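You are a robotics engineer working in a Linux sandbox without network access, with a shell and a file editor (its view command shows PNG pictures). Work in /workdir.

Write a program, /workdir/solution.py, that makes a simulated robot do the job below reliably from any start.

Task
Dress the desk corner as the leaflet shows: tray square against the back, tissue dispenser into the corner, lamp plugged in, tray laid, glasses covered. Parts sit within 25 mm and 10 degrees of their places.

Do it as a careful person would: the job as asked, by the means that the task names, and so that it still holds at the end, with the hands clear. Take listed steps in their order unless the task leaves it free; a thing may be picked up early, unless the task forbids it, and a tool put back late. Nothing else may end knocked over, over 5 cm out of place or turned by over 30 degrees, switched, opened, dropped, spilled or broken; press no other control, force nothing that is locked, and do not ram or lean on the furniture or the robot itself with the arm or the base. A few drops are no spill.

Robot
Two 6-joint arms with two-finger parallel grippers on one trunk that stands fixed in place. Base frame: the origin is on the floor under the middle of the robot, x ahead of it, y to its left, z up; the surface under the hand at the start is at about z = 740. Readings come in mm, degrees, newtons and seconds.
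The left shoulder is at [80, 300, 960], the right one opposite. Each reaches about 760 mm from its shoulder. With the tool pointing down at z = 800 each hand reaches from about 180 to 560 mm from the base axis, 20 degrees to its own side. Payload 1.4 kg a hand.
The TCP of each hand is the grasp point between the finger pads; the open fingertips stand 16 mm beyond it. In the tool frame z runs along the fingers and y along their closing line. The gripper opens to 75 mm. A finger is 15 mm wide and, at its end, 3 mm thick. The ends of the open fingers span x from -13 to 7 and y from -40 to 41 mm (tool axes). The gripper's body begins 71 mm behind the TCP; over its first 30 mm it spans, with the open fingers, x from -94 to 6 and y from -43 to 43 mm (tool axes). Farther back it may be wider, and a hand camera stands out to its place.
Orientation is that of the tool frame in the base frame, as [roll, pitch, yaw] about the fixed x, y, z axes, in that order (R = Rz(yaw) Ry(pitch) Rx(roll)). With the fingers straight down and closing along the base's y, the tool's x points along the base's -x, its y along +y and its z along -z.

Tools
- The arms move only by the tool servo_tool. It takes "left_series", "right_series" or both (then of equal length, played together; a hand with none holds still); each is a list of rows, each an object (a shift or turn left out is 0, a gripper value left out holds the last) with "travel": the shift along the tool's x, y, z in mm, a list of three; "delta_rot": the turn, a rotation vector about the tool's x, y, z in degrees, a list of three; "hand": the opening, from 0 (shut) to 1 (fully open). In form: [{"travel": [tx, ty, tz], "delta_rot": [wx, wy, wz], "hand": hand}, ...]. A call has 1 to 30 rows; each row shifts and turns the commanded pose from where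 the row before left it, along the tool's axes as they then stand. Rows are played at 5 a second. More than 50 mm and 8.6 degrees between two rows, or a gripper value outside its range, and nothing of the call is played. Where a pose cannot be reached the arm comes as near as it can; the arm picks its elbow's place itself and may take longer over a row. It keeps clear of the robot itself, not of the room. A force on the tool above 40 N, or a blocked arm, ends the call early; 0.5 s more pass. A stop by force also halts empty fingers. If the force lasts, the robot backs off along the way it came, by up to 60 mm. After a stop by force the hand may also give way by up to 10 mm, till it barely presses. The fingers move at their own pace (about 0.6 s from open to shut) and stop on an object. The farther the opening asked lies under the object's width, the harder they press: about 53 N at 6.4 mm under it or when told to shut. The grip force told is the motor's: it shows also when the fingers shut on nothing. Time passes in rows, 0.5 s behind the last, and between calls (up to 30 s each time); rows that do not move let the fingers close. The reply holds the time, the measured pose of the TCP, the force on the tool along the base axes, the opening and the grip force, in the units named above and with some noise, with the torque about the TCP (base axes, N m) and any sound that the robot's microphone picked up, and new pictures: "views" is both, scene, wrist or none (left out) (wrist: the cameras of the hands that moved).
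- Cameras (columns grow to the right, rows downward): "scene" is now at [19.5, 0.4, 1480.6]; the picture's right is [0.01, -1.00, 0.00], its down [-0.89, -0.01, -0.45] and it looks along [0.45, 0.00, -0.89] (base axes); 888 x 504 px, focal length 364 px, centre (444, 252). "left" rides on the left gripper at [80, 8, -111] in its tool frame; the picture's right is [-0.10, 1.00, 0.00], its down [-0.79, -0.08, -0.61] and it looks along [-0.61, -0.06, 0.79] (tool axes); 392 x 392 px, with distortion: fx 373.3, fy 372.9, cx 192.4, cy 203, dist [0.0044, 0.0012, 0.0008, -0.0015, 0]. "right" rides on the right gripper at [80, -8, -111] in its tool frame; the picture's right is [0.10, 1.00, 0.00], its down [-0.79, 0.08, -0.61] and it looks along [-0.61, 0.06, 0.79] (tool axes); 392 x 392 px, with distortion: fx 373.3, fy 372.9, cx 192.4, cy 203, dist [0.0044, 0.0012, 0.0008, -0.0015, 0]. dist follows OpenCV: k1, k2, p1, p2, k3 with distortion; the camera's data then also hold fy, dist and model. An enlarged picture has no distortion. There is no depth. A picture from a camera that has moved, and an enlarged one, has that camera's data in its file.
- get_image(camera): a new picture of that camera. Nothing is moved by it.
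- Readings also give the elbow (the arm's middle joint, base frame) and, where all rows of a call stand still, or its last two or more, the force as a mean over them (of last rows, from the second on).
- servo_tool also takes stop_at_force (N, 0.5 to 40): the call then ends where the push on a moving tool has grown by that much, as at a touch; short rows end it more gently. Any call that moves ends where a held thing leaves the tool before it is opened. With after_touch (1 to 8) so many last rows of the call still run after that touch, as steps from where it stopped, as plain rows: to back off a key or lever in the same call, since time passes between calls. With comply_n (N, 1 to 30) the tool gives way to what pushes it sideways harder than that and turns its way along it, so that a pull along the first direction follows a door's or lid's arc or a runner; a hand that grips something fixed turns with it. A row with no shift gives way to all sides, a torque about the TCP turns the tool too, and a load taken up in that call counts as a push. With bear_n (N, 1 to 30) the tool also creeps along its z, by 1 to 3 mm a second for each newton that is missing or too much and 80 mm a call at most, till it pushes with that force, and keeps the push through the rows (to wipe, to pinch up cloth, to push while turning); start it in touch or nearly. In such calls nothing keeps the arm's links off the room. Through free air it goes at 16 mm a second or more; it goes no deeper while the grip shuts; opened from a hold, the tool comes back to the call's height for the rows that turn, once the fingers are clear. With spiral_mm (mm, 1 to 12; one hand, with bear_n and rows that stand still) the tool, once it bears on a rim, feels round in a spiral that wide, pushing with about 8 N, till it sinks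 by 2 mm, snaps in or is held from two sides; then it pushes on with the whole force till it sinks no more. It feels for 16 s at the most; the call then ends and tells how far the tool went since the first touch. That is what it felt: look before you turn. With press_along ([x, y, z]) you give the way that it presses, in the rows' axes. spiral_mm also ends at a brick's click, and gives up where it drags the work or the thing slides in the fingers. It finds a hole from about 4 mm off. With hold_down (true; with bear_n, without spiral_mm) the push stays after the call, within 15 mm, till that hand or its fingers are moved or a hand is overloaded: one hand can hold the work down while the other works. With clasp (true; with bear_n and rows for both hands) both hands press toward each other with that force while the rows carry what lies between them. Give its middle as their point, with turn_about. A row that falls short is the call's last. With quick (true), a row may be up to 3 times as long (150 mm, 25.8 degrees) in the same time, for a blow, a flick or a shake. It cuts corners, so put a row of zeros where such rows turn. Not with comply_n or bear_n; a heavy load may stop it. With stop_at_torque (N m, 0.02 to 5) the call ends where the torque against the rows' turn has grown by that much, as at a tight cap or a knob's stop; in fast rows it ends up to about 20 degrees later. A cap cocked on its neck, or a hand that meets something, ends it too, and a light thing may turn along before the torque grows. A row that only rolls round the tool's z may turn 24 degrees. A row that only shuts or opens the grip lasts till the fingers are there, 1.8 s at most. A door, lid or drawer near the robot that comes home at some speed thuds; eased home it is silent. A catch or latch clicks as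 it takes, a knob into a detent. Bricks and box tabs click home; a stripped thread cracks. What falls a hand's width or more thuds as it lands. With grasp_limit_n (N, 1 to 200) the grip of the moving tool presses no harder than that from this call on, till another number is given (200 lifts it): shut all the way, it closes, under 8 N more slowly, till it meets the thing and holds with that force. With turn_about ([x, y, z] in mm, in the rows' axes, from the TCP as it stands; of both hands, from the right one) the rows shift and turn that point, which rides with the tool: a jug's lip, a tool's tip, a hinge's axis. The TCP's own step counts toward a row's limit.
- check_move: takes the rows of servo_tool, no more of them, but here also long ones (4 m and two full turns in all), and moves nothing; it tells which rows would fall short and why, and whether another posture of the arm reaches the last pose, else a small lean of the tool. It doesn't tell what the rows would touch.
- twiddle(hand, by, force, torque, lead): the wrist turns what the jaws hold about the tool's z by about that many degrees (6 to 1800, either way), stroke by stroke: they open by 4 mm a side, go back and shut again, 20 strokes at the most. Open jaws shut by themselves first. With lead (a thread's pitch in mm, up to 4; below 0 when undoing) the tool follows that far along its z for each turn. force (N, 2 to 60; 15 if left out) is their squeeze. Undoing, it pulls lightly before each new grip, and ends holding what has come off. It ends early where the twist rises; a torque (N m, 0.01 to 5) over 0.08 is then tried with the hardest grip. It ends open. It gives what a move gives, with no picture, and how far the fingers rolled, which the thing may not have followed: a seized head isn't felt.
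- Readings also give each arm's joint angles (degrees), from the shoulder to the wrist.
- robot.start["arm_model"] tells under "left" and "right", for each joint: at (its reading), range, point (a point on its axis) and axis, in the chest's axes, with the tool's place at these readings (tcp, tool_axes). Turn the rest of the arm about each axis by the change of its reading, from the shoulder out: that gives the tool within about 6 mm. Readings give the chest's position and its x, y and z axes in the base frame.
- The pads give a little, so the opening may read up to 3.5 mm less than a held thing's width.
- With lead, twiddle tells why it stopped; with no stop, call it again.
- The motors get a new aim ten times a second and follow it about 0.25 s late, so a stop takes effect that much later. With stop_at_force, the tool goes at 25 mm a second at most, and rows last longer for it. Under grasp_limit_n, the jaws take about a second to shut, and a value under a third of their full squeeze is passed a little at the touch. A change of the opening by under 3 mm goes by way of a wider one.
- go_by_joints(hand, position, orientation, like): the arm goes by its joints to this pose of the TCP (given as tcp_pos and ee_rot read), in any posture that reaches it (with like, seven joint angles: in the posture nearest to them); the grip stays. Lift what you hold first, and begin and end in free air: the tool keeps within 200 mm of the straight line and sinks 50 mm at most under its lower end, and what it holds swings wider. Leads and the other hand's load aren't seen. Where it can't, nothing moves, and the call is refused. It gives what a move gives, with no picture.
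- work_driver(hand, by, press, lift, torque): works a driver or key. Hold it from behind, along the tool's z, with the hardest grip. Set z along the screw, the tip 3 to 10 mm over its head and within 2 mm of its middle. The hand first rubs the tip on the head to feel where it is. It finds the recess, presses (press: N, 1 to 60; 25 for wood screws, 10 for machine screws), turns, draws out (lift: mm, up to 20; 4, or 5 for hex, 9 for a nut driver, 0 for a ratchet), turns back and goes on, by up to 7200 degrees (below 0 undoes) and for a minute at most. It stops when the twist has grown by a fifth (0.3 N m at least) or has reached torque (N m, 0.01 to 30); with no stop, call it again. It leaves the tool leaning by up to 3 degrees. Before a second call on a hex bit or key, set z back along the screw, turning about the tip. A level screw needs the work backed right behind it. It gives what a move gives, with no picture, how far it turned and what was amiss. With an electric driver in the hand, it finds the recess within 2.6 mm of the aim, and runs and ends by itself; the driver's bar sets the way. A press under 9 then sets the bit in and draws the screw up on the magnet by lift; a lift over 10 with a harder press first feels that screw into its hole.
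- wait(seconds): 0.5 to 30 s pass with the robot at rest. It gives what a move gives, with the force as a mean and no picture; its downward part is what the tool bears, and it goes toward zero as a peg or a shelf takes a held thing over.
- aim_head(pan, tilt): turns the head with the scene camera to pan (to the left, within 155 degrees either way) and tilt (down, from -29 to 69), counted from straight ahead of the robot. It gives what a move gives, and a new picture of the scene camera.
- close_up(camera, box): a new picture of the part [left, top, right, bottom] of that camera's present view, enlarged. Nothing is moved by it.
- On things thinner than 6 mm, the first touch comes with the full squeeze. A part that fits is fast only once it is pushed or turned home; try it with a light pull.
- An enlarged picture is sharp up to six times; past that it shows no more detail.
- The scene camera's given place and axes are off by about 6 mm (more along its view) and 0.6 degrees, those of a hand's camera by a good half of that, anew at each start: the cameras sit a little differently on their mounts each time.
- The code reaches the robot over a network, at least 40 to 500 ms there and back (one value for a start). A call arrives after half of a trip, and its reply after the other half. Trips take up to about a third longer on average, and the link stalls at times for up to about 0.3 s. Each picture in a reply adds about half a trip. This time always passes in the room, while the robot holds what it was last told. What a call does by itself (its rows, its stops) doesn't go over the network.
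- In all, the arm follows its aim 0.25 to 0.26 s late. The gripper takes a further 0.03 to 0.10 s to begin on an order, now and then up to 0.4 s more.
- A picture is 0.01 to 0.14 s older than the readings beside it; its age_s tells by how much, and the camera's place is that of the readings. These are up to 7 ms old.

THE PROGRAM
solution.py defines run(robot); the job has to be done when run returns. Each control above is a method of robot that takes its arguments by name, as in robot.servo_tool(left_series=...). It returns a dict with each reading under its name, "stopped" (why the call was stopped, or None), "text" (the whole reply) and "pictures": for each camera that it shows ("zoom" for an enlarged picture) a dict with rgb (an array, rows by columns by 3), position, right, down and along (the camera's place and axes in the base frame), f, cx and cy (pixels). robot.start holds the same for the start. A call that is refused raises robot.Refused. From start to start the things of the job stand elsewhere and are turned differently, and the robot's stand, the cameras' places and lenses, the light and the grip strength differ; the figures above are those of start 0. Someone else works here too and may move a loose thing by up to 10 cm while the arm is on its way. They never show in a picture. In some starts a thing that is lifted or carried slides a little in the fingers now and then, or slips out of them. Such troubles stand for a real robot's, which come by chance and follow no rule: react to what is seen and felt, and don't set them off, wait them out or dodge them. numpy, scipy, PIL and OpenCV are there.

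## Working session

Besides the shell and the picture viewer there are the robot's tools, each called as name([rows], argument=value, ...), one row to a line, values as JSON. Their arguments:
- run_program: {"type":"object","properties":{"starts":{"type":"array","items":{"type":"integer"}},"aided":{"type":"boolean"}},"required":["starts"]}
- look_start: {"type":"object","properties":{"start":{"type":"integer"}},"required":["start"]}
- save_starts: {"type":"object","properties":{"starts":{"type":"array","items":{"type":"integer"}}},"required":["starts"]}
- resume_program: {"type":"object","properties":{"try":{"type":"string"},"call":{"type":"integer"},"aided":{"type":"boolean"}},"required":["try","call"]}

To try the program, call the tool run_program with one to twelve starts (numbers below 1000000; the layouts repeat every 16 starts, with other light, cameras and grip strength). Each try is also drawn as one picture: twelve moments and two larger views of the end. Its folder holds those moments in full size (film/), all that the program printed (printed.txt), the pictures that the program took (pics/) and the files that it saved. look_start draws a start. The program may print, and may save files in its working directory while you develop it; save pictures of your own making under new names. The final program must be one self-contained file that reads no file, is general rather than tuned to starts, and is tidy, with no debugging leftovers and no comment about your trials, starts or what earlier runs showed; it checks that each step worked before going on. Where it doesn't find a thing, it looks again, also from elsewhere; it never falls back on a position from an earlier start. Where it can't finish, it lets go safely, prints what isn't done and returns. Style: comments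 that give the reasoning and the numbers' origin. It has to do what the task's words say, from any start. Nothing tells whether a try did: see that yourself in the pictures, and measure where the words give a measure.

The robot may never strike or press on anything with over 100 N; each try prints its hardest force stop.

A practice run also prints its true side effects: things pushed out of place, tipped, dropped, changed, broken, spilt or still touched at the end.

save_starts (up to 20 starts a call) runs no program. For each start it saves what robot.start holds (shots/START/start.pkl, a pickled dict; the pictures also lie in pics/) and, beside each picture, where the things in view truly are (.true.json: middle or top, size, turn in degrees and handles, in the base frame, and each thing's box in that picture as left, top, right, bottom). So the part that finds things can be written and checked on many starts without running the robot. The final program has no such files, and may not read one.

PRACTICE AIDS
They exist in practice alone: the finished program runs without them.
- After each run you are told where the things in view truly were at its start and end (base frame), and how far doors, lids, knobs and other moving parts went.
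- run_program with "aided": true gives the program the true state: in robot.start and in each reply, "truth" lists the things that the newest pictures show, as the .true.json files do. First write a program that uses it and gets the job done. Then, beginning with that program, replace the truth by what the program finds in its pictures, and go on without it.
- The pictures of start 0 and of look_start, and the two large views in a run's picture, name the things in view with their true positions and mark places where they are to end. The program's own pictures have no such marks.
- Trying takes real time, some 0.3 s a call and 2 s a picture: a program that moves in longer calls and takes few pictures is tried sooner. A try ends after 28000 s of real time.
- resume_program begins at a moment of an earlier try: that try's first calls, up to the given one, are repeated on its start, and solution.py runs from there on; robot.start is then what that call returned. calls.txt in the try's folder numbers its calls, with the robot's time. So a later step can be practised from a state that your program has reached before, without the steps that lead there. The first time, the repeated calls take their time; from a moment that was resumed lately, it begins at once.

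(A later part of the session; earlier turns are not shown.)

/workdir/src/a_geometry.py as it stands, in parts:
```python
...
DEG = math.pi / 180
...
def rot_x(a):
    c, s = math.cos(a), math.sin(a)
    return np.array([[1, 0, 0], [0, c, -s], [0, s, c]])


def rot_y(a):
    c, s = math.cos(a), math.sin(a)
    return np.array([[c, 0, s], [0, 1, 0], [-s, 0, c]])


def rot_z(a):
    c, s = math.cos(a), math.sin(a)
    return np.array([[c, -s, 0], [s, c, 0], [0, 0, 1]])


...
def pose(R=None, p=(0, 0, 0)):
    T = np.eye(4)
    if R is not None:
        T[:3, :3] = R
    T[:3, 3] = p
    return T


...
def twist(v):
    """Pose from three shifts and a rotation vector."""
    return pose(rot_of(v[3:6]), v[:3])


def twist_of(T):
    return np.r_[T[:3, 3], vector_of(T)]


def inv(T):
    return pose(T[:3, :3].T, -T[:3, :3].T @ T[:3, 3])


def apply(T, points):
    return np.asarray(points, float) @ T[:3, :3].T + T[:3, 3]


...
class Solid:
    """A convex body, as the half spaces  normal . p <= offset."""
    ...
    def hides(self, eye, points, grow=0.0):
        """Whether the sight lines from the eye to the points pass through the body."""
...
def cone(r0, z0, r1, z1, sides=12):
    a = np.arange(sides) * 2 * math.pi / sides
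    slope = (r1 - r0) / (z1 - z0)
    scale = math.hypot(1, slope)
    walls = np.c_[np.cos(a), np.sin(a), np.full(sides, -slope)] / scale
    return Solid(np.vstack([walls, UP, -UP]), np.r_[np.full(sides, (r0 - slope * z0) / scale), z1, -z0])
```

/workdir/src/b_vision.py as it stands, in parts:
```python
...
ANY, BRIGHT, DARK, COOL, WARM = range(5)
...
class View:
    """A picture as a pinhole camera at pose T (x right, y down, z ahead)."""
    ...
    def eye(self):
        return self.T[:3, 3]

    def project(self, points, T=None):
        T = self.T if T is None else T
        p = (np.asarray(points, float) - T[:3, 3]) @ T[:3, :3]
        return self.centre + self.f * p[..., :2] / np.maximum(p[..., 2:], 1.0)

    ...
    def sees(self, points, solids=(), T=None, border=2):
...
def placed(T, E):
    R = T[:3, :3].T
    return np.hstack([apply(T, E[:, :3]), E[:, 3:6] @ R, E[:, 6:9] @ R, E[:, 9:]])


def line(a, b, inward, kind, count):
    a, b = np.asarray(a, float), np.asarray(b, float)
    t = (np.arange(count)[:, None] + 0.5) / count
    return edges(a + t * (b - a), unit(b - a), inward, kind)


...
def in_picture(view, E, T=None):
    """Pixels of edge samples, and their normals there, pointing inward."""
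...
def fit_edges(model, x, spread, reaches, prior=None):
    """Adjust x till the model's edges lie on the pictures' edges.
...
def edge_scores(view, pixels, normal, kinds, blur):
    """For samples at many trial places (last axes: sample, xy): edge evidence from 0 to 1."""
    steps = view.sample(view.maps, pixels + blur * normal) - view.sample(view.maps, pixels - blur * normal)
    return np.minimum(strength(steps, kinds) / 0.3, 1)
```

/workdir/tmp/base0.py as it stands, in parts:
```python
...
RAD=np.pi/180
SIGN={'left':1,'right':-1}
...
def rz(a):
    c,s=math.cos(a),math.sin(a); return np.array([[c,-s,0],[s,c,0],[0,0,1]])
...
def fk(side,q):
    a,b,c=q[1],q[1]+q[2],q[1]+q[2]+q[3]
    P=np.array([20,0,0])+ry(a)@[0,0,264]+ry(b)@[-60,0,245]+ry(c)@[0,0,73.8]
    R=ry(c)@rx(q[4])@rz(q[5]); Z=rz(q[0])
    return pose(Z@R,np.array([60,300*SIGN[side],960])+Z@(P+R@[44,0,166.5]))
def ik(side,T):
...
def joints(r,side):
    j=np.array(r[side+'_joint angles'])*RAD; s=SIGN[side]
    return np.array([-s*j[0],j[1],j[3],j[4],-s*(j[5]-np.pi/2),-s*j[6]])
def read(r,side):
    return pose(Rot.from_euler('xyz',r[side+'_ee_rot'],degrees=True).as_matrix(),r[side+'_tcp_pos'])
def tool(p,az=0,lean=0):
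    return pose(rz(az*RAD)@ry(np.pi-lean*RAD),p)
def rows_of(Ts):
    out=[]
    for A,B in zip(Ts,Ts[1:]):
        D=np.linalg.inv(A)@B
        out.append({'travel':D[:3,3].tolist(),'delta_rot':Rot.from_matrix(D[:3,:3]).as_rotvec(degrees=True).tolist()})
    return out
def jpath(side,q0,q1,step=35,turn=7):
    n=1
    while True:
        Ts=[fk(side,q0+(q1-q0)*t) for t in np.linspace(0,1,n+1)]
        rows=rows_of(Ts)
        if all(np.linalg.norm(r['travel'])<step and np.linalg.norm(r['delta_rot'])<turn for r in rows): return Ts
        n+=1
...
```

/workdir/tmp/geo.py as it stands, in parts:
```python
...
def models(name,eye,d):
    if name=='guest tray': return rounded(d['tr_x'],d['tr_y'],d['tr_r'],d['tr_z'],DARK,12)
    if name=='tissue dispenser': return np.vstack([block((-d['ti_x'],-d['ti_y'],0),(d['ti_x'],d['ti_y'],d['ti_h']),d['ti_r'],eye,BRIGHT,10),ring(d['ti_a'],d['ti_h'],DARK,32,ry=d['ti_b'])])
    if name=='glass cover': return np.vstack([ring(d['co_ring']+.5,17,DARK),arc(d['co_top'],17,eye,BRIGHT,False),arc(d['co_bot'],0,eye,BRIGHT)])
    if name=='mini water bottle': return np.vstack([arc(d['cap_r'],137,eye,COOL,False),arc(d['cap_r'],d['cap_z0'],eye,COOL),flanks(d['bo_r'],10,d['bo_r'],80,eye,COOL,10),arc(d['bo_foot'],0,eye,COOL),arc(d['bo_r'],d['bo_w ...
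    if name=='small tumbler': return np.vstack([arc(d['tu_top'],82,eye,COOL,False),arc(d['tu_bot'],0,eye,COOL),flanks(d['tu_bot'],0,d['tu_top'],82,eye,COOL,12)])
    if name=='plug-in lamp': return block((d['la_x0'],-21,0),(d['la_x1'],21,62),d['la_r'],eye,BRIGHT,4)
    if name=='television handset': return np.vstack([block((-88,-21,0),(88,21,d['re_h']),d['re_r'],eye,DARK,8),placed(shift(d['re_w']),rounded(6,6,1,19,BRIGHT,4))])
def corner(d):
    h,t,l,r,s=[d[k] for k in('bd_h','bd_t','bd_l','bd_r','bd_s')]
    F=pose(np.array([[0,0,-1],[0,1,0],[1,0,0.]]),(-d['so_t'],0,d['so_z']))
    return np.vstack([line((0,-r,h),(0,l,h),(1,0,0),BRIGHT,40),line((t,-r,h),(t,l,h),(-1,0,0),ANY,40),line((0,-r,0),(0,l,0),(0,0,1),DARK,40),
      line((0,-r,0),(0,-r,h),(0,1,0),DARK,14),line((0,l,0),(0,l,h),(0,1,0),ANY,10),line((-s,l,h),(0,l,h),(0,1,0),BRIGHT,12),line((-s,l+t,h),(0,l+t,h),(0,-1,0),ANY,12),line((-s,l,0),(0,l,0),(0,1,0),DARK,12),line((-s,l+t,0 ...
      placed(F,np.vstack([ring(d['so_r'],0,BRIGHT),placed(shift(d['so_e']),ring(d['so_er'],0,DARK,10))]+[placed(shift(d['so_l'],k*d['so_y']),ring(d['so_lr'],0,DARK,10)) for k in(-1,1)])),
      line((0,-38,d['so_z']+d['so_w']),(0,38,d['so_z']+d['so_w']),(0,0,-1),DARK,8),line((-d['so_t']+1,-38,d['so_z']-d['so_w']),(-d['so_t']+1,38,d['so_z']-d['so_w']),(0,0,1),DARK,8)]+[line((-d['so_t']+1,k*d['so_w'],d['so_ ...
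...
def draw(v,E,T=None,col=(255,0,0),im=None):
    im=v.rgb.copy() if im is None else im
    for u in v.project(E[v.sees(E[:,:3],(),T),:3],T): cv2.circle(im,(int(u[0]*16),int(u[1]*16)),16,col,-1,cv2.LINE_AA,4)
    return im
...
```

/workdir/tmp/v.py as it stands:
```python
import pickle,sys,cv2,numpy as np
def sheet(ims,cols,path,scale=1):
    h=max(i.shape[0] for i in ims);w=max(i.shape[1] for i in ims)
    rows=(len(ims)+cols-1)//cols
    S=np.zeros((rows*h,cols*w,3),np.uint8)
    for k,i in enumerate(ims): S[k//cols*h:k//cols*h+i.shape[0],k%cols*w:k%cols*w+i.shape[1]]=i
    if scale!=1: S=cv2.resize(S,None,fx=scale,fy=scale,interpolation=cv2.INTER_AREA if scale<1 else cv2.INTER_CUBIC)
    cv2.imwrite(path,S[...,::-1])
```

```bash
cd /workdir
cat tmp/base0.py > solution.py; cat >> solution.py <<'E'
def proj(p,P):
    d=np.array(P,float)-p['position']; z=d@p['along']
    return np.stack([p['cx']+p['f']*(d@p['right'])/z, p['cy']+p['f']*(d@p['down'])/z],-1)
def run(robot):
    r=robot.start
    cmd={s:read(r,s) for s in SIGN}
    qc={s:joints(r,s) for s in SIGN}
    LOG=[]
    def log(tag,r): LOG.append((tag,r))
    def go(tg,hand=None,views='none'):
        nonlocal r
        R={}
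        for side,q in tg.items():
            Ts=jpath(side,qc[side],q); Ts[0]=cmd[side]; R[side]=rows_of(Ts); cmd[side]=Ts[-1]; qc[side]=q
            if hand is not None: R[side][0]['hand']=hand
        n=max(len(v) for v in R.values())+3
        for v in R.values(): v+=[{}]*(n-len(v))
        for i in range(0,n,30):
            r=robot.servo_tool(**{s+'_series':v[i:i+30] for s,v in R.items()},**({'views':views} if i+30>=n and views!='none' else {}))
        if r['stopped']: print(r['stopped'])
    park={'left':np.array([90,-10,95,80,0,0])*RAD,'right':np.array([-90,-10,95,80,0,0])*RAD}
    go(park)
    r=robot.aim_head(pan=0,tilt=60); p=r['pictures']['scene']
    def zoom(tag,cam,p,c,w):
        u=proj(p,c); h=w*p['rgb'].shape[0]/p['rgb'].shape[1]
        z=robot.close_up(camera=cam,box=[int(v) for v in (u[0]-w/2,u[1]-h/2,u[0]+w/2,u[1]+h/2)]); log(tag,{**r,**z})
    for side in('right','left'):
        s=SIGN[side]
        go({side:ik(side,tool([450,400*s,1000],0,60))})
        for h in (1,.66,.33,0):
            go({side:qc[side]},hand=h,views='wrist'); log('f'+side,r)
            log('fz'+side,{**r,**robot.close_up(camera=side,box=[60,130,330,392])})
        if s<0:
            for roll in (0,90):
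                T=tool([520,-150,1080],20,100)@pose(rz(roll*RAD),[0,0,0])
                go({side:ik(side,T)},hand=1); zoom('body','scene',p,(T@[0,0,-100,1])[:3],520)
            for c,az,le,d in (([225,-278,750],20,-10,[-20,0,60]),([394,-308,800],0,20,[-40,0,50]),([341,-190,750],0,30,[-60,0,50])):
                T=tool(np.add(c,d),az,le); U=T.copy(); U[2,3]=950
                if ik(side,U) is None: U=tool(U[:3,3],az,5)
                go({side:ik(side,U)}); go({side:ik(side,T)},views='wrist'); log('near',r)
                zoom('nz',side,r['pictures'][side],c,170); go({side:ik(side,U)})
        go({side:park[side]},hand=1)
    zoom('cover','scene',p,[230,-320,750],148)
    pickle.dump(LOG,open('log.pkl','wb'))
E
```

```text
(no output)
```

run_program(starts=[0])

```text
start 0: the program ran to its end; ended at 76 s after 39 calls; force stops 0; side effects: none; picture: runs/008_start0/film.png
truly, at the start (base frame, mm): guest tray middle [341.0, -30.0, 749.0], turned -98.0 degrees; tissue dispenser middle [357.0, 266.0, 769.0], turned -20.0 degrees; mini water bottle middle [403.0, -491.0, 808.0], turned 53.0 degrees; small tumbler middle [394.0, -308.0, 781.0], turned 101.0 degrees; glass cover middle [225.0, -278.0, 748.0], turned 73.0 degrees; mini water bottle middle [516.0, -370.0, 808.0], turned 84.0 degrees; small tumbler middle [257.0, -481.0, 781.0], turned -46.0 degrees; glass cover middle [234.0, -375.0, 748.0], turned 99.0 degrees; television handset middle [337.0, 576.0, 749.0], turned 86.0 degrees; plug-in lamp middle [289.0, 449.0, 771.0], turned -121.0 degrees; leaflet middle [683.0, -339.0, 873.0], turned -82.0 degrees
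truly, at the end (base frame, mm): guest tray middle [341.0, -30.0, 749.0], turned -98.0 degrees; tissue dispenser middle [357.0, 266.0, 769.0], turned -20.0 degrees; mini water bottle middle [403.0, -491.0, 808.0], turned 53.0 degrees; small tumbler middle [394.0, -308.0, 781.0], turned 101.0 degrees; glass cover middle [225.0, -278.0, 748.0], turned 73.0 degrees; mini water bottle middle [516.0, -370.0, 808.0], turned 84.0 degrees; small tumbler middle [257.0, -481.0, 781.0], turned -46.0 degrees; glass cover middle [234.0, -375.0, 748.0], turned 99.0 degrees; television handset middle [337.0, 576.0, 749.0], turned 86.0 degrees; plug-in lamp middle [289.0, 449.0, 771.0], turned -121.0 degrees
```

```bash
cd /workdir; cp runs/008_start0/log.pkl data/grip0.pkl; python3 -c "
import sys;sys.path.insert(0,'tmp')
from v import *
L=pickle.load(open('data/grip0.pkl','rb'))
A=[r['pictures']['zoom']['rgb'] for t,r in L if t=='body']
B=[r['pictures']['zoom']['rgb'] for t,r in L if t in('fzright','nz')]+[r['pictures']['right']['rgb'] for t,r in L if t in('near',)][:1]
print([b.shape for b in B])
g=lambda i:(255*(i/255.)**.6).astype(np.uint8)
sheet([g(a) for a in A],2,'tmp/a.png');sheet([g(b) for b in B],4,'tmp/b.png')
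"
```

```text
[(392, 392, 3), (392, 392, 3), (392, 392, 3), (392, 392, 3), (392, 392, 3), (392, 392, 3), (392, 392, 3), (392, 392, 3)]
```

View /workdir/tmp/a.png

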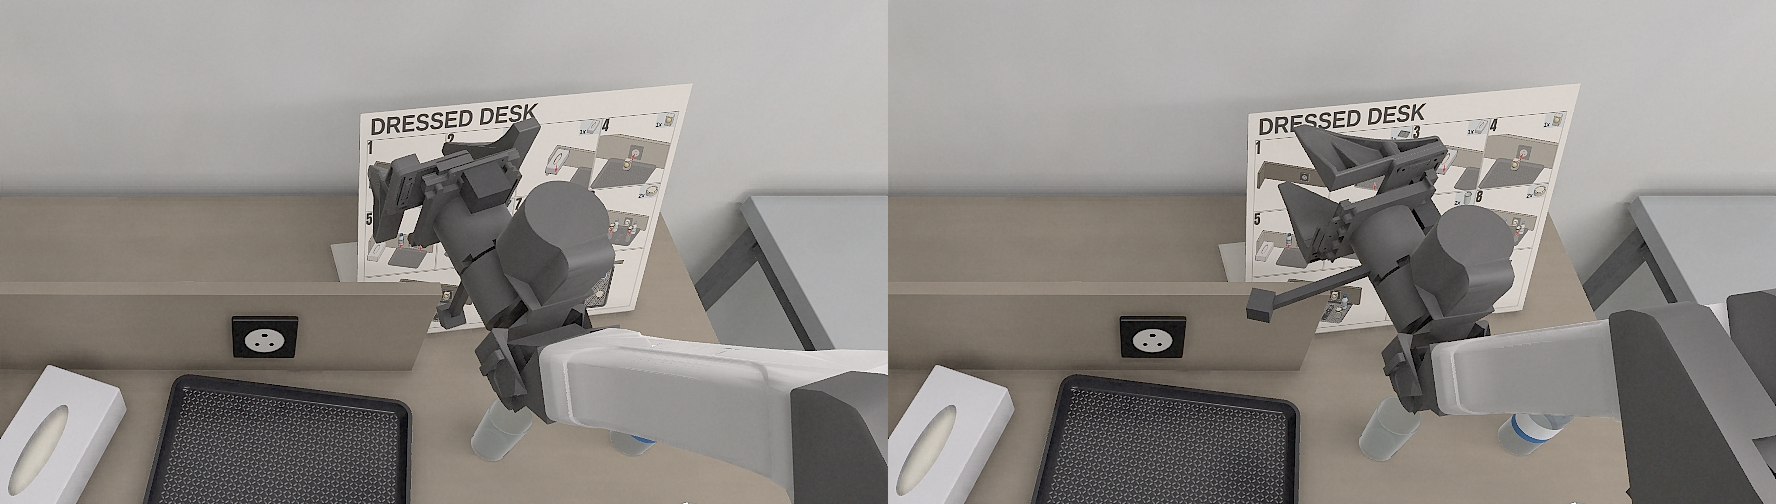

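View /workdir/tmp/b.png

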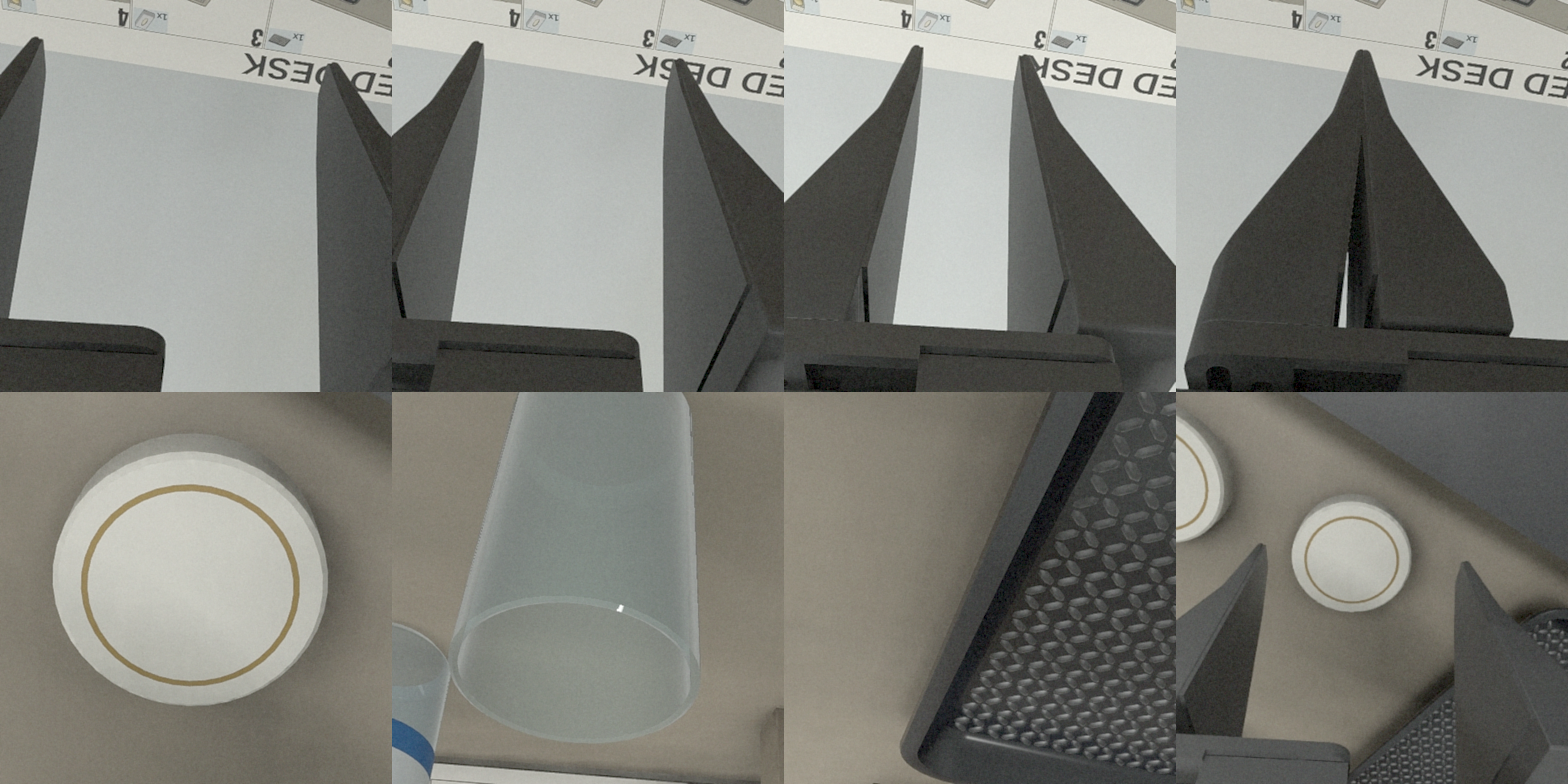

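```bash
cd /workdir; cat > tmp/fing.py <<'E'
import sys;sys.path.insert(0,'tmp')
from geo import *
from scipy.optimize import least_squares
def read(r,side): return pose(Rotation.from_euler('xyz',r[side+'_ee_rot'],degrees=True).as_matrix(),r[side+'_tcp_pos'])
G=pickle.load(open('data/grip0.pkl','rb'))
Z=[r for t,r in G if t=='fzright']
V=[View(r['pictures']['zoom']) for r in Z]; W=[r['right_grip_width'] for r in Z]; print(W)
for v,r in zip(V,Z): v.T=inv(read(r,'right'))@v.given
def tri(obs):
    f=lambda p:np.concatenate([V[k].project([p[0],s*(W[k]/2+p[1]),p[2]])-[u-392*k,v] for k,s,u,v in obs])
    r=least_squares(f,[0,0,0]); return r.x.round(1),np.abs(r.fun).max().round(1)
print('tip',tri([(1,-1,480,42),(1,1,679,58),(2,-1,918,46),(2,1,1022,56),(0,-1,38,38),(0,1,332,64)]))
print('knee',tri([(1,-1,440,100),(1,1,720,125),(2,-1,886,108),(2,1,1058,122),(3,-1,1333,115),(3,1,1391,122)]))
print('corner',tri([(3,-1,1215,265),(3,1,1505,283)]))
print('near base',tri([(1,-1,394,262),(1,1,750,285),(2,-1,864,267),(2,1,1066,280)]))
print('far bulge',tri([(1,-1,484,80),(1,1,666,98),(0,-1,45,73),(0,1,319,100)]))
print('far low',tri([(1,-1,453,318),(1,1,664,333),(0,-1,10,315),(0,1,319,338)]))
print('slider',tri([(0,-1,165,345),(1,-1,640,347),(2,-1,1113,352)]))
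B=[r for t,r in G if t=='body']
ims=[]
for r in B:
    v=View(r['pictures']['zoom']); v.T=v.given@twist(pickle.load(open('tmp/cams.pkl','rb'))[0]['cam']); T=read(r,'right'); im=(255*(v.rgb/255.)**.6).astype(np.uint8)
    for a,b in [((0,-38,16),(0,38,16)),((-44,0,-71),(-44,0,-240)),((80,-8,-111),(-44,0,-140)),((6,-43,-71),(-94,-43,-71)),((6,43,-71),(-94,43,-71)),((6,43,-71),(6,-43,-71)),((-94,43,-71),(-94,-43,-71))]:
        u=v.project(apply(T,[a,b])).astype(int); cv2.line(im,tuple(u[0]),tuple(u[1]),(255,0,0),1)
    ims.append(im[90:440,320:720])
sheet(ims,2,'tmp/a.png',2)
E
python3 tmp/fing.py
```

```text
[74.9, 49.9, 25.0, 0.0]
tip (array([-0.9,  4. , 23.8]), np.float64(10.4))
knee (array([ 0.2,  8.2, -7.8]), np.float64(11.2))
corner (array([-13.2,  29.9, -43.6]), np.float64(0.2))
near base (array([ -8.9,   8.7, -46.4]), np.float64(12.7))
far bulge (array([-18.1,   5.1,  29.6]), np.float64(6.2))
far low (array([-66.4,   7.1, -23.4]), np.float64(6.5))
slider (array([  3.9, -33. , -68. ]), np.float64(2.8))
```

View /workdir/tmp/a.png

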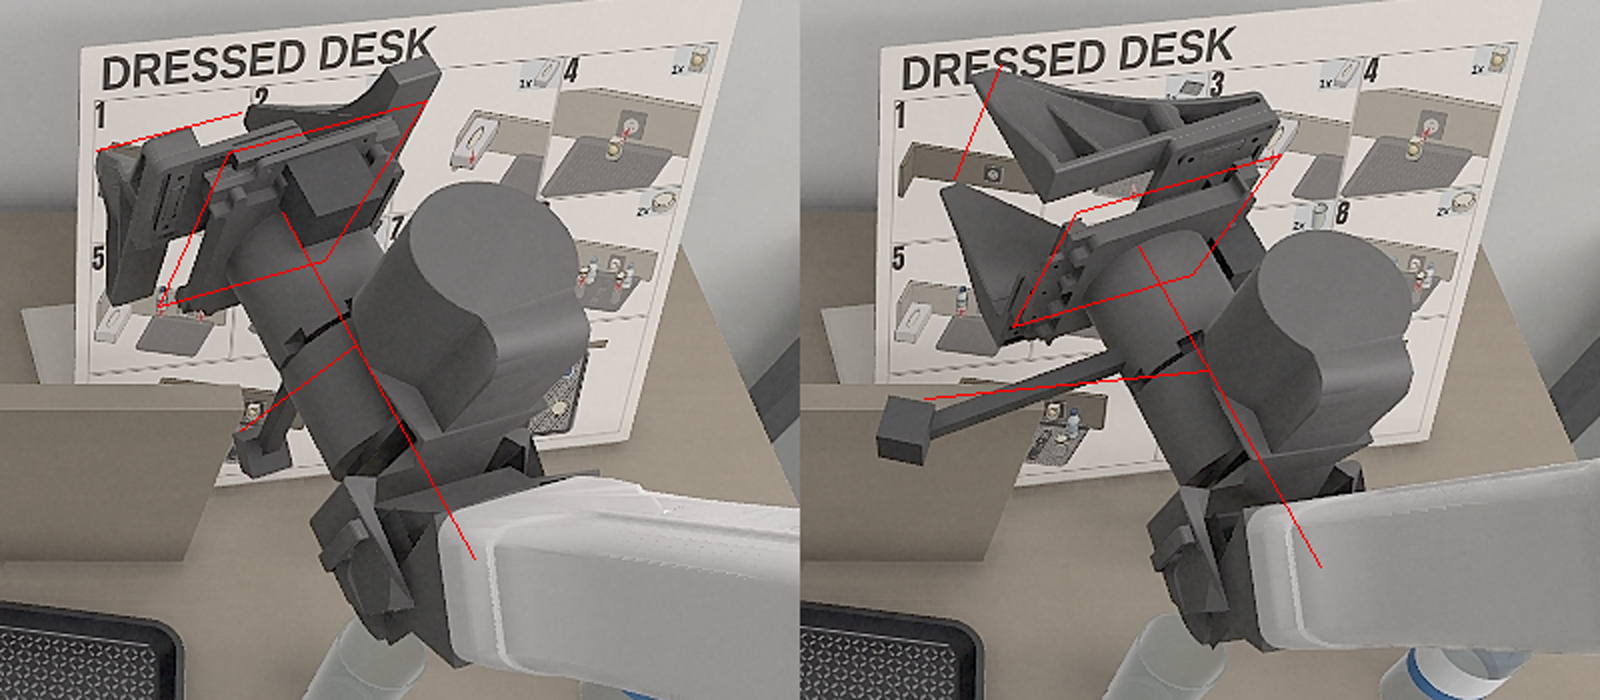

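```bash
cd /workdir; cat > tmp/fing.py <<'E'
import sys;sys.path.insert(0,'tmp')
from geo import *
SIGN={'left':1,'right':-1}
def read(r,side): return pose(Rotation.from_euler('xyz',r[side+'_ee_rot'],degrees=True).as_matrix(),r[side+'_tcp_pos'])
STARTS=(0,1,2,3,4,5,6,7,8,9,10,11,13,14)
def finger_edges(F,w):
    A1,A2,A3,B0,B1,B2,B3,C0=F
    out=[]
    for s in(-1,1):
        q=lambda p:np.array([p[0],s*(p[1]+w/2),p[2]])
        def seg(a,b,inw,n,t0=.1,t1=.9): a,b=q(a),q(b); return line(a+(b-a)*t0,a+(b-a)*t1,inw,DARK,n)
        out+=[seg(B1,B2,(0,-s,0),12),seg(B2,B3,(0,-s,0),16,.1,.6),seg(B0,B1,(0,0,-1),4,.1,.7)]
        out+=[seg(A1,A2,(0,s,0),12,.2,.9)] if w>20 else []
    return np.vstack(out)
if __name__=='__main__':
  F=np.array([[-14,0,10],[-58,2,-28],[0,0,0],[3,0,16],[3,3,16],[4,7,-12],[-3,28,-46],[0,0,0]],float)
  C=[];M0={'left':[],'right':[]}
  for s in STARTS:
    L=pickle.load(open(f'data/log{s}.pkl','rb'))
    for side in SIGN:
        R=[r for t,r in L if t==side]; R=R[:3]+[r for r in R if r[side+'_grip_width']<30]
        V=[(View(r['pictures'][side]),r[side+'_grip_width']) for r in R]
        M0[side]+=[twist_of(inv(read(r,side))@v.given) for r,(v,w) in zip(R,V)]
        C.append([s,side,V,np.zeros(6)])
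  M0={k:twist(np.mean(v,0)) for k,v in M0.items()}; print({k:(twist_of(v).round(4),v[:3,:3].round(4)) for k,v in M0.items()})
  print([round(w,1) for c in C[:6] for v,w in c[2]])
  for it in range(8):
    for c in C:
        f=fit_edges(lambda x:[(v,M0[c[1]]@twist(x),finger_edges(F,w),[]) for v,w in c[2]],c[3],[2]*3+[.004]*3,[16,10,5,3] if it<2 else [4,2.5],prior=np.zeros(6)); c[3]=f.x; c[4:]=[f.share]
    mean=np.mean([M0[c[1]][:3,:3]@c[3][:3] for c in C],0)*[1,0,1]
    for c in C: c[3][:3]-=M0[c[1]][:3,:3].T@mean
    F=F-mean
    def m(x):
        G=x.reshape(-1,3); E={}
        return [(v,M0[c[1]]@twist(c[3]),E.setdefault(round(w,1),finger_edges(G,w)),[]) for c in C for v,w in c[2]]
    sp=np.full(F.shape,.7); sp[3,1]=.01
    F=fit_edges(m,F.ravel(),sp.ravel(),[5,3]).x.reshape(-1,3)
    print(it,mean.round(2),np.mean([c[4] for c in C]).round(2))
  print(F.round(2).tolist()); X=np.array([c[3] for c in C]); print(X.mean(0).round(3),X.std(0).round(4),[round(c[4],2) for c in C])
  pickle.dump((F,M0,{(c[0],c[1]):c[3] for c in C}),open('tmp/fing.pkl','wb'))
  ims=[]
  for c in C[:2]:
    for v,w in (c[2][0],c[2][-1]): ims.append(cv2.resize(draw(v,finger_edges(F,w),M0[c[1]]@twist(c[3]))[130:,:],None,fx=2,fy=2))
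  sheet(ims,2,'tmp/a.png',.8)
E
time python3 tmp/fing.py
```

```text
{'left': (array([  80.4897,    8.0364, -110.6555,   -0.4967,   -0.5476,    1.6016]), array([[-9.750e-02, -7.869e-01, -6.094e-01],
       [ 9.952e-01, -7.710e-02, -5.960e-02],
       [-1.000e-04, -6.123e-01,  7.906e-01]])), 'right': (array([  80.4697,   -7.8539, -110.3833,   -0.5337,   -0.4841,    1.4154]), array([[ 0.0974, -0.7868, -0.6094],
       [ 0.9952,  0.0771,  0.0596],
       [ 0.    , -0.6124,  0.7906]]))}
[74.9, 74.9, 74.9, 0.0, 0.0, 74.9, 74.9, 74.9, 0.0, 0.0, 74.9, 74.9, 74.9, 0.0, 0.0, 74.9, 74.9, 74.9, 0.0, 0.0, 75.0, 75.0, 75.0, 0.0, 75.0, 75.0, 75.0, 0.0, 0.0]
0 [-4.23  0.    2.88] 0.53
1 [-0.71 -0.    1.54] 0.77
2 [0.1  0.   0.43] 0.83
3 [0.06 0.   0.14] 0.83
4 [0.05 0.   0.09] 0.83
5 [0.04 0.   0.07] 0.83
6 [0.03 0.   0.05] 0.83
7 [0.03 0.   0.04] 0.83
[[-8.88, -1.28, 4.32], [-48.1, 1.44, -38.47], [4.62, 0.0, -5.24], [8.71, 0.0, 10.89], [8.49, 1.54, 11.24], [8.67, 6.13, -15.15], [8.81, 22.38, -54.23], [4.62, 0.0, -5.24]]
[ 0.088  0.104  0.08   0.001  0.    -0.   ] [2.4338e+00 1.5020e+00 4.4612e+00 2.9000e-03 3.1000e-03 3.7000e-03] [0.8, 0.76, 0.81, 0.81, 0.85, 0.82, 0.84, 0.83, 0.8, 0.86, 0.85, 0.75, 0.9, 0.88, 0.93, 0.9, 0.88, 0.8, 0.87, 0.75, 0.81, 0.86, 0.82, 0.8, 0.84, 0.81, 0.87, 0.87]
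real	0m37.527s
user	0m38.199s
sys	0m1.037s
```

View /workdir/tmp/a.png

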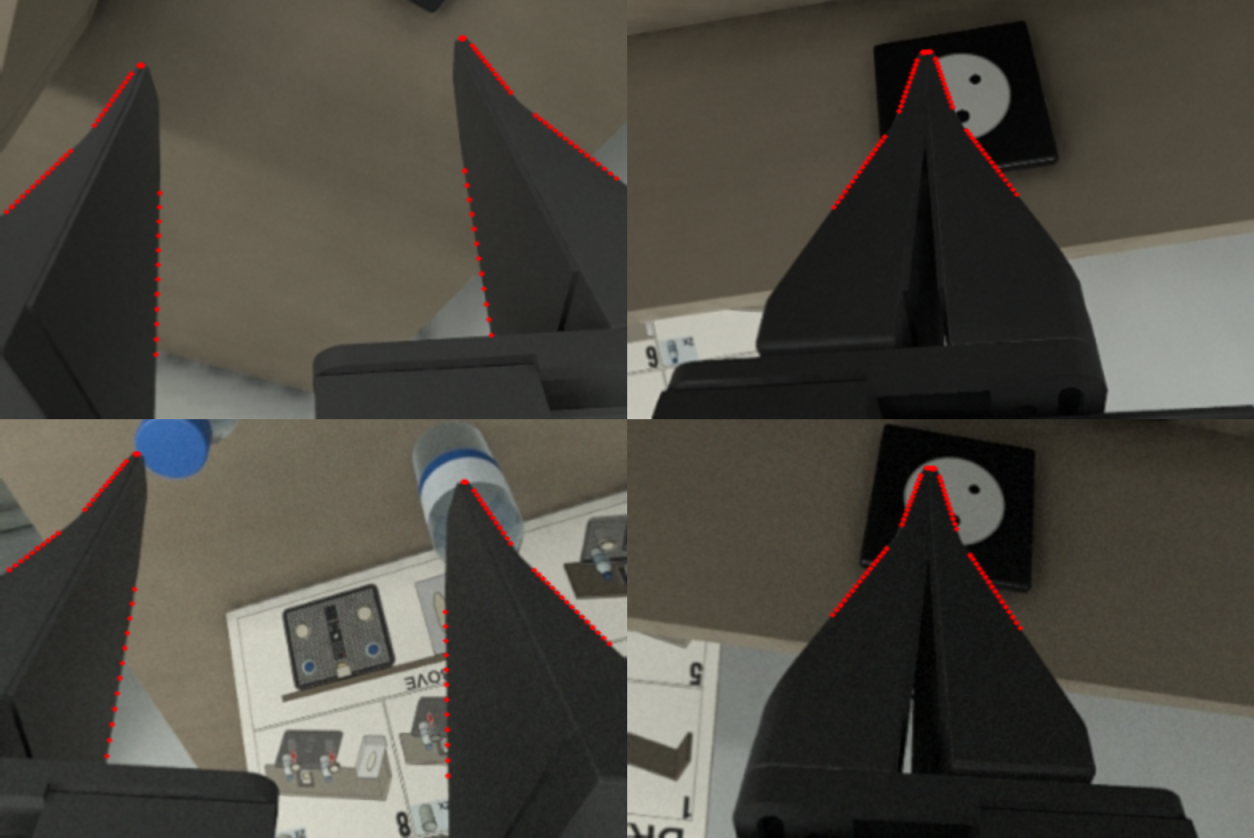

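```bash
cd /workdir; cat > tmp/fing2.py <<'E'
import sys;sys.path.insert(0,'tmp')
from fing import *
F,M0,X=pickle.load(open('tmp/fing.pkl','rb'))
G=pickle.load(open('data/grip0.pkl','rb'))
for side in SIGN:
    for t,r in G:
        if t=='f'+side:
            v=View(r['pictures'][side]); w=r[side+'_grip_width']
            f=fit_edges(lambda x:[(v,M0[side]@twist(X[0,side]),finger_edges(F,x[0]),[])],[w],[3],[5,3,2]); print(side,w,f.x.round(2),round(f.share,2))
E
python3 tmp/fing2.py
```

```text
left 74.9 [74.85] 1.0
left 49.9 [50.57] 1.0
left 25.0 [26.31] 1.0
left 0.0 [-0.05] 1.0
right 74.9 [74.84] 0.99
right 49.9 [50.54] 1.0
right 25.0 [26.28] 1.0
right 0.0 [-0.08] 1.0
```

```bash
cd /workdir; sed -i "s/V=\[(View(r\['pictures'\]\[side\]),r\[side+'_grip_width'\]) for r in R\]/V=[(View(r['pictures'][side]),r[side+'_grip_width'] if r[side+'_grip_width']>5 else -2.1) for r in R]/; s/F=np.array(\[\[-14,0,10\].*/F=np.array([[-11.4,0,7.5],[-51.7,2.6,-36.4],[0,0,0],[6.7,0,14.3],[6.5,2.7,14.7],[6.7,7.4,-12.5],[6.8,24.1,-52.6],[0,0,0]],float)/" tmp/fing.py; python3 tmp/fing.py | tail -3; python3 tmp/fing2.py | head -4
cat > tmp/hp.py <<'E'
import sys;sys.path.insert(0,'tmp')
from fing import *
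F,M0,MX=pickle.load(open('tmp/fing.pkl','rb')); D=pickle.load(open('tmp/dims.pkl','rb')); cams=pickle.load(open('tmp/cams.pkl','rb'))
D.update(tr_z=17,tr_x=163.8,tr_y=133,co_bot=30.5)
from scipy.spatial import ConvexHull
def hull(P):
    e=np.unique(ConvexHull(P).equations.round(4),axis=0); return Solid(e[:,:3],-e[:,3])
def screens(w,M):
    out=[hull(apply(inv(M),[(x,y,z) for x in(-90,7) for y in(-70,70) for z in(-66,-100)]))]
    for s in(-1,1):
        out.append(hull(apply(inv(M),[(x,s*(y+w/2),z) for x,y,z in[(9,-1.5,18),(9,5,18),(-13,-1.5,12),(9,10,-12),(-35,-1.5,-12),(9,-1.5,-12)]])))
        out.append(hull(apply(inv(M),[(x,s*(y+w/2),z) for x,y,z in[(9,-1.5,-10),(9,9,-10),(-34,-1.5,-10),(9,28,-52),(9,28,-70),(-85,0,-70),(9,0,-70)]])))
    return out
SOL={'guest tray':box((-160,-130,0),(160,130,5)),'tissue dispenser':box((-114,-54,0),(114,54,58)),'glass cover':cone(30,0,30,17),'mini water bottle':cone(25,0,24,137),'small tumbler':cone(24,0,27,82),'plug-in lamp':box((-28,-21,0),(28,21,62)),'television handset':box((-88,-21,0),(88,21,19))}
out=[];ims=[]
for s in STARTS:
    L=pickle.load(open(f'data/log{s}.pkl','rb')); C=cams[s]
    walls=[box((2,-208,0),(18,408,163)).at(C['corner']),box((-138,392,0),(18,408,163)).at(C['corner'])]
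    sol=[SOL[n].at(T) for n,T in C['things']]
    for side in SIGN:
      M=M0[side]@twist(MX[s,side])
      for k,r in enumerate([r for t,r in L if t==side]):
        v=View(r['pictures'][side]); v.screens=screens(r[side+'_grip_width'],M); T0=read(r,side); v.T=T0@M
        parts=[(placed(T,models(n,apply(inv(T),v.eye),D)),walls+sol[:j]+sol[j+1:]) for j,(n,T) in enumerate(C['things'])]+[(placed(C['corner'],corner(D)),walls+sol)]
        E=np.vstack([e[~np.any([o.hides(v.eye,e[:,:3]) for o in so],0)] for e,so in parts])
        E=E[v.sees(E[:,:3],border=-60)] if False else E
        best=(-1,None)
        Ev=E[v.sees(E[:,:3])]
        if len(Ev)<25: continue
        cand=[]
        for roll in np.arange(-6,6.1,1.5)*DEG:
            T=v.T@pose(rot_z(roll)); px,n=in_picture(v,Ev,T); g=np.stack(np.meshgrid(np.arange(-36,37,3.),np.arange(-36,37,3.)),-1).reshape(-1,2)
            sc=edge_scores(v,px+g[:,None],n,Ev[:,9].astype(int),2.5).mean(1); b=g[sc.argmax()]; cand.append((sc.max(),T@twist([0,0,0,b[1]/v.f,-b[0]/v.f,0])))
        fits=[]
        for sc,T in sorted(cand,key=lambda c:-c[0])[:3]:
            f=fit_edges(lambda x:[(v,T0@twist(x)@M,E,[])],twist_of(inv(T0)@T@inv(M)),[12]*3+[.08]*3,[10,7,5,3,2.5,2],prior=np.zeros(6)); fits.append(f)
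        f=max(fits,key=lambda f:f.share)
        cov=np.linalg.inv(f.information/.3**2+np.diag([1e-3]*3+[10]*3))
        out.append(dict(s=s,side=side,k=k,r={a:b for a,b in r.items() if a!='pictures'},x=f.x,info=f.information,share=f.share,n=f.seen,T0=T0))
        if s in(0,6): print(s,side,k,f.x[:3].round(1),(f.x[3:]/DEG).round(1),round(f.share,2),f.seen,np.sqrt(np.diag(cov))[:3].round(1))
        if s==0: ims.append(draw(v,E,T0@twist(f.x)@M))
pickle.dump(out,open('tmp/hp.pkl','wb')); sheet(ims[::2],5,'tmp/a.png',.8)
E
time python3 tmp/hp.py
```

```text
7 [0.   0.   0.01] 0.83
[[-11.22, -0.37, 7.18], [-51.56, 2.47, -36.67], [-0.29, 0.0, 0.14], [8.5, 0.0, 10.83], [6.35, 2.6, 14.64], [6.55, 7.35, -12.58], [6.72, 23.97, -52.52], [-0.29, 0.0, 0.14]]
[ 0.094  0.087  0.067  0.     0.    -0.   ] [2.3796e+00 1.5688e+00 4.5798e+00 2.9000e-03 3.1000e-03 3.7000e-03] [0.8, 0.76, 0.81, 0.81, 0.85, 0.82, 0.84, 0.83, 0.8, 0.86, 0.85, 0.74, 0.9, 0.88, 0.93, 0.89, 0.88, 0.8, 0.87, 0.75, 0.81, 0.86, 0.82, 0.79, 0.84, 0.81, 0.87, 0.87]
left 74.9 [74.85] 1.0
left 49.9 [49.9] 1.0
left 25.0 [24.98] 1.0
left 0.0 [-2.14] 1.0
0 left 0 [ 1.4 -2.4 -2. ] [1.  3.1 2.7] 0.97 86 [0.2 0.5 0.5]
0 left 2 [-0.2  2.9  0.9] [-1.2  2.   2.4] 0.81 127 [0.3 0.2 0.2]
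0 left 3 [ 3.2 10.4  3. ] [-0.9  3.1  2.8] 0.94 182 [0.2 0.3 0.1]
0 left 4 [-2.4 10.7  4.6] [-2.7  0.8  3.2] 1.0 147 [0.5 0.4 0.3]
0 left 5 [-1.9 11.   7.6] [-2.7  1.5  3.6] 0.9 120 [0.3 0.2 0.1]
0 left 6 [9.3 9.4 5. ] [-0.4  3.2  3. ] 0.9 323 [0.2 0.2 0.2]
0 left 7 [ 13.8   3.4 -16.1] [1.9 4.2 2.1] 0.62 169 [0.6 0.8 1.4]
0 left 8 [-5.6  7.1  5.2] [-2.4 -0.7  3.4] 0.98 132 [0.2 0.4 0.2]
0 right 0 [ 1.  -0.9  1. ] [ 0.4  0.5 -4.5] 0.96 171 [0.2 0.2 0.2]
0 right 1 [ 2.  -1.6  1.2] [ 0.3  0.7 -4.4] 0.96 108 [0.1 0.1 0.2]
0 right 2 [-1.9 -2.3  0. ] [ 1.   0.3 -4.3] 0.98 130 [0.2 0.2 0.1]
0 right 3 [-4.7 -6.6  1. ] [ 0.9  0.8 -4.6] 0.99 188 [0.3 0.3 0.2]
0 right 4 [-4.2 -4.1  2.5] [ 0.9 -0.5 -5. ] 1.0 153 [0.6 0.5 0.3]
0 right 5 [-2.9 -4.3  3.2] [ 1.3 -0.  -4.9] 0.89 122 [0.3 0.2 0.1]
0 right 6 [ 2.3 -5.   3.4] [ 0.9  0.6 -5. ] 0.88 240 [0.2 0.2 0.2]
0 right 7 [-1.4 -5.1  4.4] [ 0.3  1.2 -4.2] 0.92 128 [0.5 0.7 1.1]
0 right 8 [-1.3 -2.   1.7] [ 0.7 -1.  -4.9] 0.96 178 [0.2 0.4 0.1]
6 left 2 [-4.8 -0.8  9.5] [-2.3  1.8  0.1] 0.61 121 [0.3 0.2 0.2]
6 left 3 [3.6 8.2 6.5] [-2.   0.6  1.5] 0.99 183 [0.5 0.3 0.2]
6 left 4 [1.7 8.8 8.2] [-1.8  1.3  2.1] 0.86 120 [0.3 0.2 0.1]
6 left 5 [7.8 6.  5.6] [-0.4  2.4  1.8] 0.9 237 [0.2 0.2 0.2]
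6 left 6 [ 7.8 -1.   3.7] [1.  2.4 1.1] 0.69 193 [0.2 0.4 0.2]
6 left 7 [-1.9  5.9  7.1] [-2.1 -0.5  1.9] 0.96 148 [0.2 0.7 0.2]
6 right 0 [ 0.7 -4.5 -3.4] [-1.5 -2.4  1.1] 0.97 95 [0.2 0.2 0.3]
6 right 2 [ 0.6  1.  -0.1] [-1.  -2.4  1.1] 0.98 246 [0.1 0.1 0.1]
6 right 3 [2.2 5.6 1. ] [-0.4 -2.2  0.8] 0.95 246 [0.2 0.3 0.1]
6 right 4 [4.6 6.  1.8] [-1.3 -2.3  1. ] 0.95 189 [0.5 0.4 0.2]
6 right 5 [ 1.1  3.2 -1.3] [-1.3 -1.6  1.3] 0.87 127 [0.3 0.3 0.1]
6 right 6 [ 0.1  6.5 -5.1] [ 0.  -2.6  0.4] 0.95 209 [0.3 0.2 0.2]
6 right 7 [-3.8  1.9  0.1] [ 1.9 -1.3  0.8] 0.9 266 [0.2 0.3 0.3]
6 right 8 [ 5.6  1.3 -0.3] [-2.5 -0.5  1. ] 0.97 148 [0.3 0.5 0.2]
real	0m49.980s
user	0m52.177s
sys	0m1.486s
```

```bash
cd /workdir; cat > tmp/km.py <<'E'
import sys;sys.path.insert(0,'tmp')
from geo import *
import base0 as B
from scipy.optimize import least_squares
np.set_printoptions(linewidth=200,suppress=True)
O=[o for o in pickle.load(open('tmp/hp.pkl','rb')) if o['share']>.8 and o['n']>100]
def jac(side,q):
    T=B.fk(side,q); return np.array([twist_of(inv(T)@B.fk(side,q+np.eye(6)[k]*1e-5))/1e-5 for k in range(6)]).T
def height(q):
    a,b,c=q[1],q[1]+q[2],q[1]+q[2]+q[3]
    e=rot_y(a)@[0,0,264]; w=e+rot_y(b)@[-60,0,245]; W=w+rot_y(c)@[0,0,73.8]; R=rot_y(c)@rot_x(q[4])@rot_z(q[5])
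    return (1.2*e[2]*.5+1.0*(e[2]+w[2])/2+.45*w[2]+.4*W[2]+.7*(W+R@[0,0,70])[2])*9.81e-3
def torque(q): return -np.array([(height(q+np.eye(6)[k]*1e-5)-height(q))/1e-5 for k in range(6)])
for o in O:
    o['q']=B.joints(o['r'],o['side']); o['J']=jac(o['side'],o['q']); o['dq']=np.linalg.solve(o['J'],o['x']); o['tau']=torque(o['q'])
    o['lag']=np.sign(B.ik(o['side'],o['r']['cmd'][o['side']])-o['q'])
if __name__=='__main__':
  for o in O:
    if o['s'] in(0,3): print(o['s'],o['side'][0],o['k'],(o['q']/DEG).round(0),(o['dq']/DEG).round(1),o['tau'].round(1)[1:5])
  G=sorted({(o['s'],o['side']) for o in O})
  res=[]
  for g in G:
    A=[o for o in O if (o['s'],o['side'])==g]; m=np.mean([o['dq'] for o in A],0)
    for o in A: o['res']=o['dq']-m; o['dt']=o['tau']-np.mean([a['tau'] for a in A],0)
    res.append(m)
  print('offset mean',(np.mean(res,0)/DEG).round(2),'std',(np.std(res,0)/DEG).round(2))
  print('resid',(np.std([o['res'] for o in O],0)/DEG).round(2), np.std([o['J']@o['res'] for o in O],0).round(3))
E
python3 tmp/km.py
```

```text
0 l 2 [-12.  14.  94.  72.  -0. -12.] [-0.2  2.1 -2.   2.2 -0.8  2.2] [ 7.   5.1 -0.   0. ]
0 l 3 [-50.  45.  49.  81.   0.  -0.] [ 0.7  3.5 -5.1  4.7 -0.9  3.5] [10.9  5.1  0.1 -0. ]
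0 l 4 [-49.  39.  59.  82.  -0. -49.] [ 0.5  1.6 -1.5  2.4 -1.2  3.7] [10.2  5.  -0.  -0. ]
0 l 5 [-50.  31.  79.  54. -19. -48.] [ 1.   2.3 -2.5  3.1 -0.4  3.6] [9.6 5.4 0.3 0.1]
0 l 6 [-45.   5. 117.  18.   2.   3.] [ 1.   2.  -1.5  2.7  0.   3.9] [ 6.4  5.6  0.8 -0. ]
0 l 8 [-48.  27.  77.  76. -10. -88.] [ 0.6  1.4 -1.1  2.1 -0.8  3.7] [8.8 5.1 0.  0.1]
0 r 0 [-22.  26.  72.  82.  -0.   3.] [ 0.5  0.3 -0.1  0.3  0.4 -4. ] [8.7 5.1 0.  0. ]
0 r 1 [-19.  25.  80.  60.   1.   6.] [ 0.4  0.4 -0.3  0.6  0.3 -4. ] [ 8.9  5.4  0.3 -0. ]
0 r 2 [12. 14. 94. 72.  0. 12.] [ 0.5  0.9 -1.1  0.7  0.9 -3.8] [ 7.   5.1  0.  -0. ]
0 r 3 [44. 37. 62. 81. -0.  0.] [-0.1  2.3 -3.4  1.9  0.9 -4.6] [10.   5.1  0.   0. ]
0 r 4 [44. 28. 78. 75.  0. 43.] [-0.   1.  -1.   0.3  1.  -5. ] [ 8.8  5.1 -0.  -0. ]
0 r 5 [45. 21. 94. 48. 17. 42.] [-0.1  1.4 -1.5  1.   0.9 -4.7] [ 8.2  5.4  0.4 -0.1]
0 r 6 [ 39.  -3. 126.  18.  -3.  -4.] [ 0.3  0.7  0.  -0.3  1.1 -4.8] [5.2 5.6 0.8 0. ]
0 r 7 [ 45.  16.  91.  67.  -8. -58.] [ 0.7  1.  -0.3 -0.4  1.3 -3.5] [7.5 5.2 0.1 0.1]
0 r 8 [42. 17. 91. 71. 10. 81.] [ 0.3  1.  -1.   0.7  1.1 -4.5] [ 7.5  5.1  0.  -0.1]
3 l 2 [-7. 24. 80. 76. -0. -8.] [ 0.   0.7 -0.6  0.7 -0.4  0.8] [ 8.4  5.1 -0.   0. ]
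3 l 3 [-43.  45.  48.  77.  -0.  -0.] [ 0.2  1.3 -1.3  1.4 -0.9  1. ] [10.9  5.2  0.2 -0. ]
3 l 4 [-43.  45.  48.  86.  -0. -42.] [-0.1  0.3  0.3  0.3 -1.3  1.1] [10.8  5.   0.   0. ]
3 l 5 [-44.  35.  73.  54. -17. -41.] [ 0.3  1.4 -1.2  1.4 -0.9  1.2] [10.1  5.4  0.4  0.1]
3 l 6 [-38.  10. 112.  18.   3.   4.] [ 0.1  1.  -0.3  0.8 -0.6  1.6] [ 7.1  5.6  0.8 -0. ]
3 l 8 [-41.  32.  70.  77. -10. -80.] [-0.2  0.4  0.3  0.4 -1.1  1.1] [9.4 5.1 0.  0.1]
3 r 2 [14. 26. 78. 76.  0. 14.] [ 0.5 -1.   1.3 -1.4  1.4  2.7] [ 8.7  5.1  0.  -0. ]
3 r 3 [41. 48. 42. 85.  0.  0.] [ 0.7 -1.   2.2 -1.9  1.8  2.8] [11.1  5.   0.1 -0. ]
3 r 4 [41. 42. 54. 84. -0. 41.] [ 1.  -1.3  2.6 -2.4  2.   3. ] [10.5  5.  -0.   0. ]
3 r 5 [42. 32. 78. 52. 17. 40.] [ 0.6 -0.4  1.  -1.   1.9  2.7] [ 9.8  5.4  0.4 -0.1]
3 r 6 [ 36.   8. 114.  19.  -3.  -4.] [ 0.5 -0.6  1.  -1.   1.4  2.3] [6.8 5.6 0.8 0. ]
3 r 7 [ 42.  29.  74.  72.  -8. -58.] [ 1.  -0.5  0.9 -1.2  2.2  3.3] [9.1 5.2 0.1 0.1]
3 r 8 [39. 29. 74. 75. 10. 78.] [ 1.  -0.9  1.5 -1.4  1.9  2.9] [ 9.   5.1  0.  -0.1]
offset mean [ 0.13  0.31  0.03  0.19 -0.27 -0.39] std [0.82 2.01 2.89 2.72 1.31 2.33]
resid [0.43 1.07 2.1  1.33 0.49 0.51] [2.607 2.372 1.776 0.007 0.007 0.005]
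```

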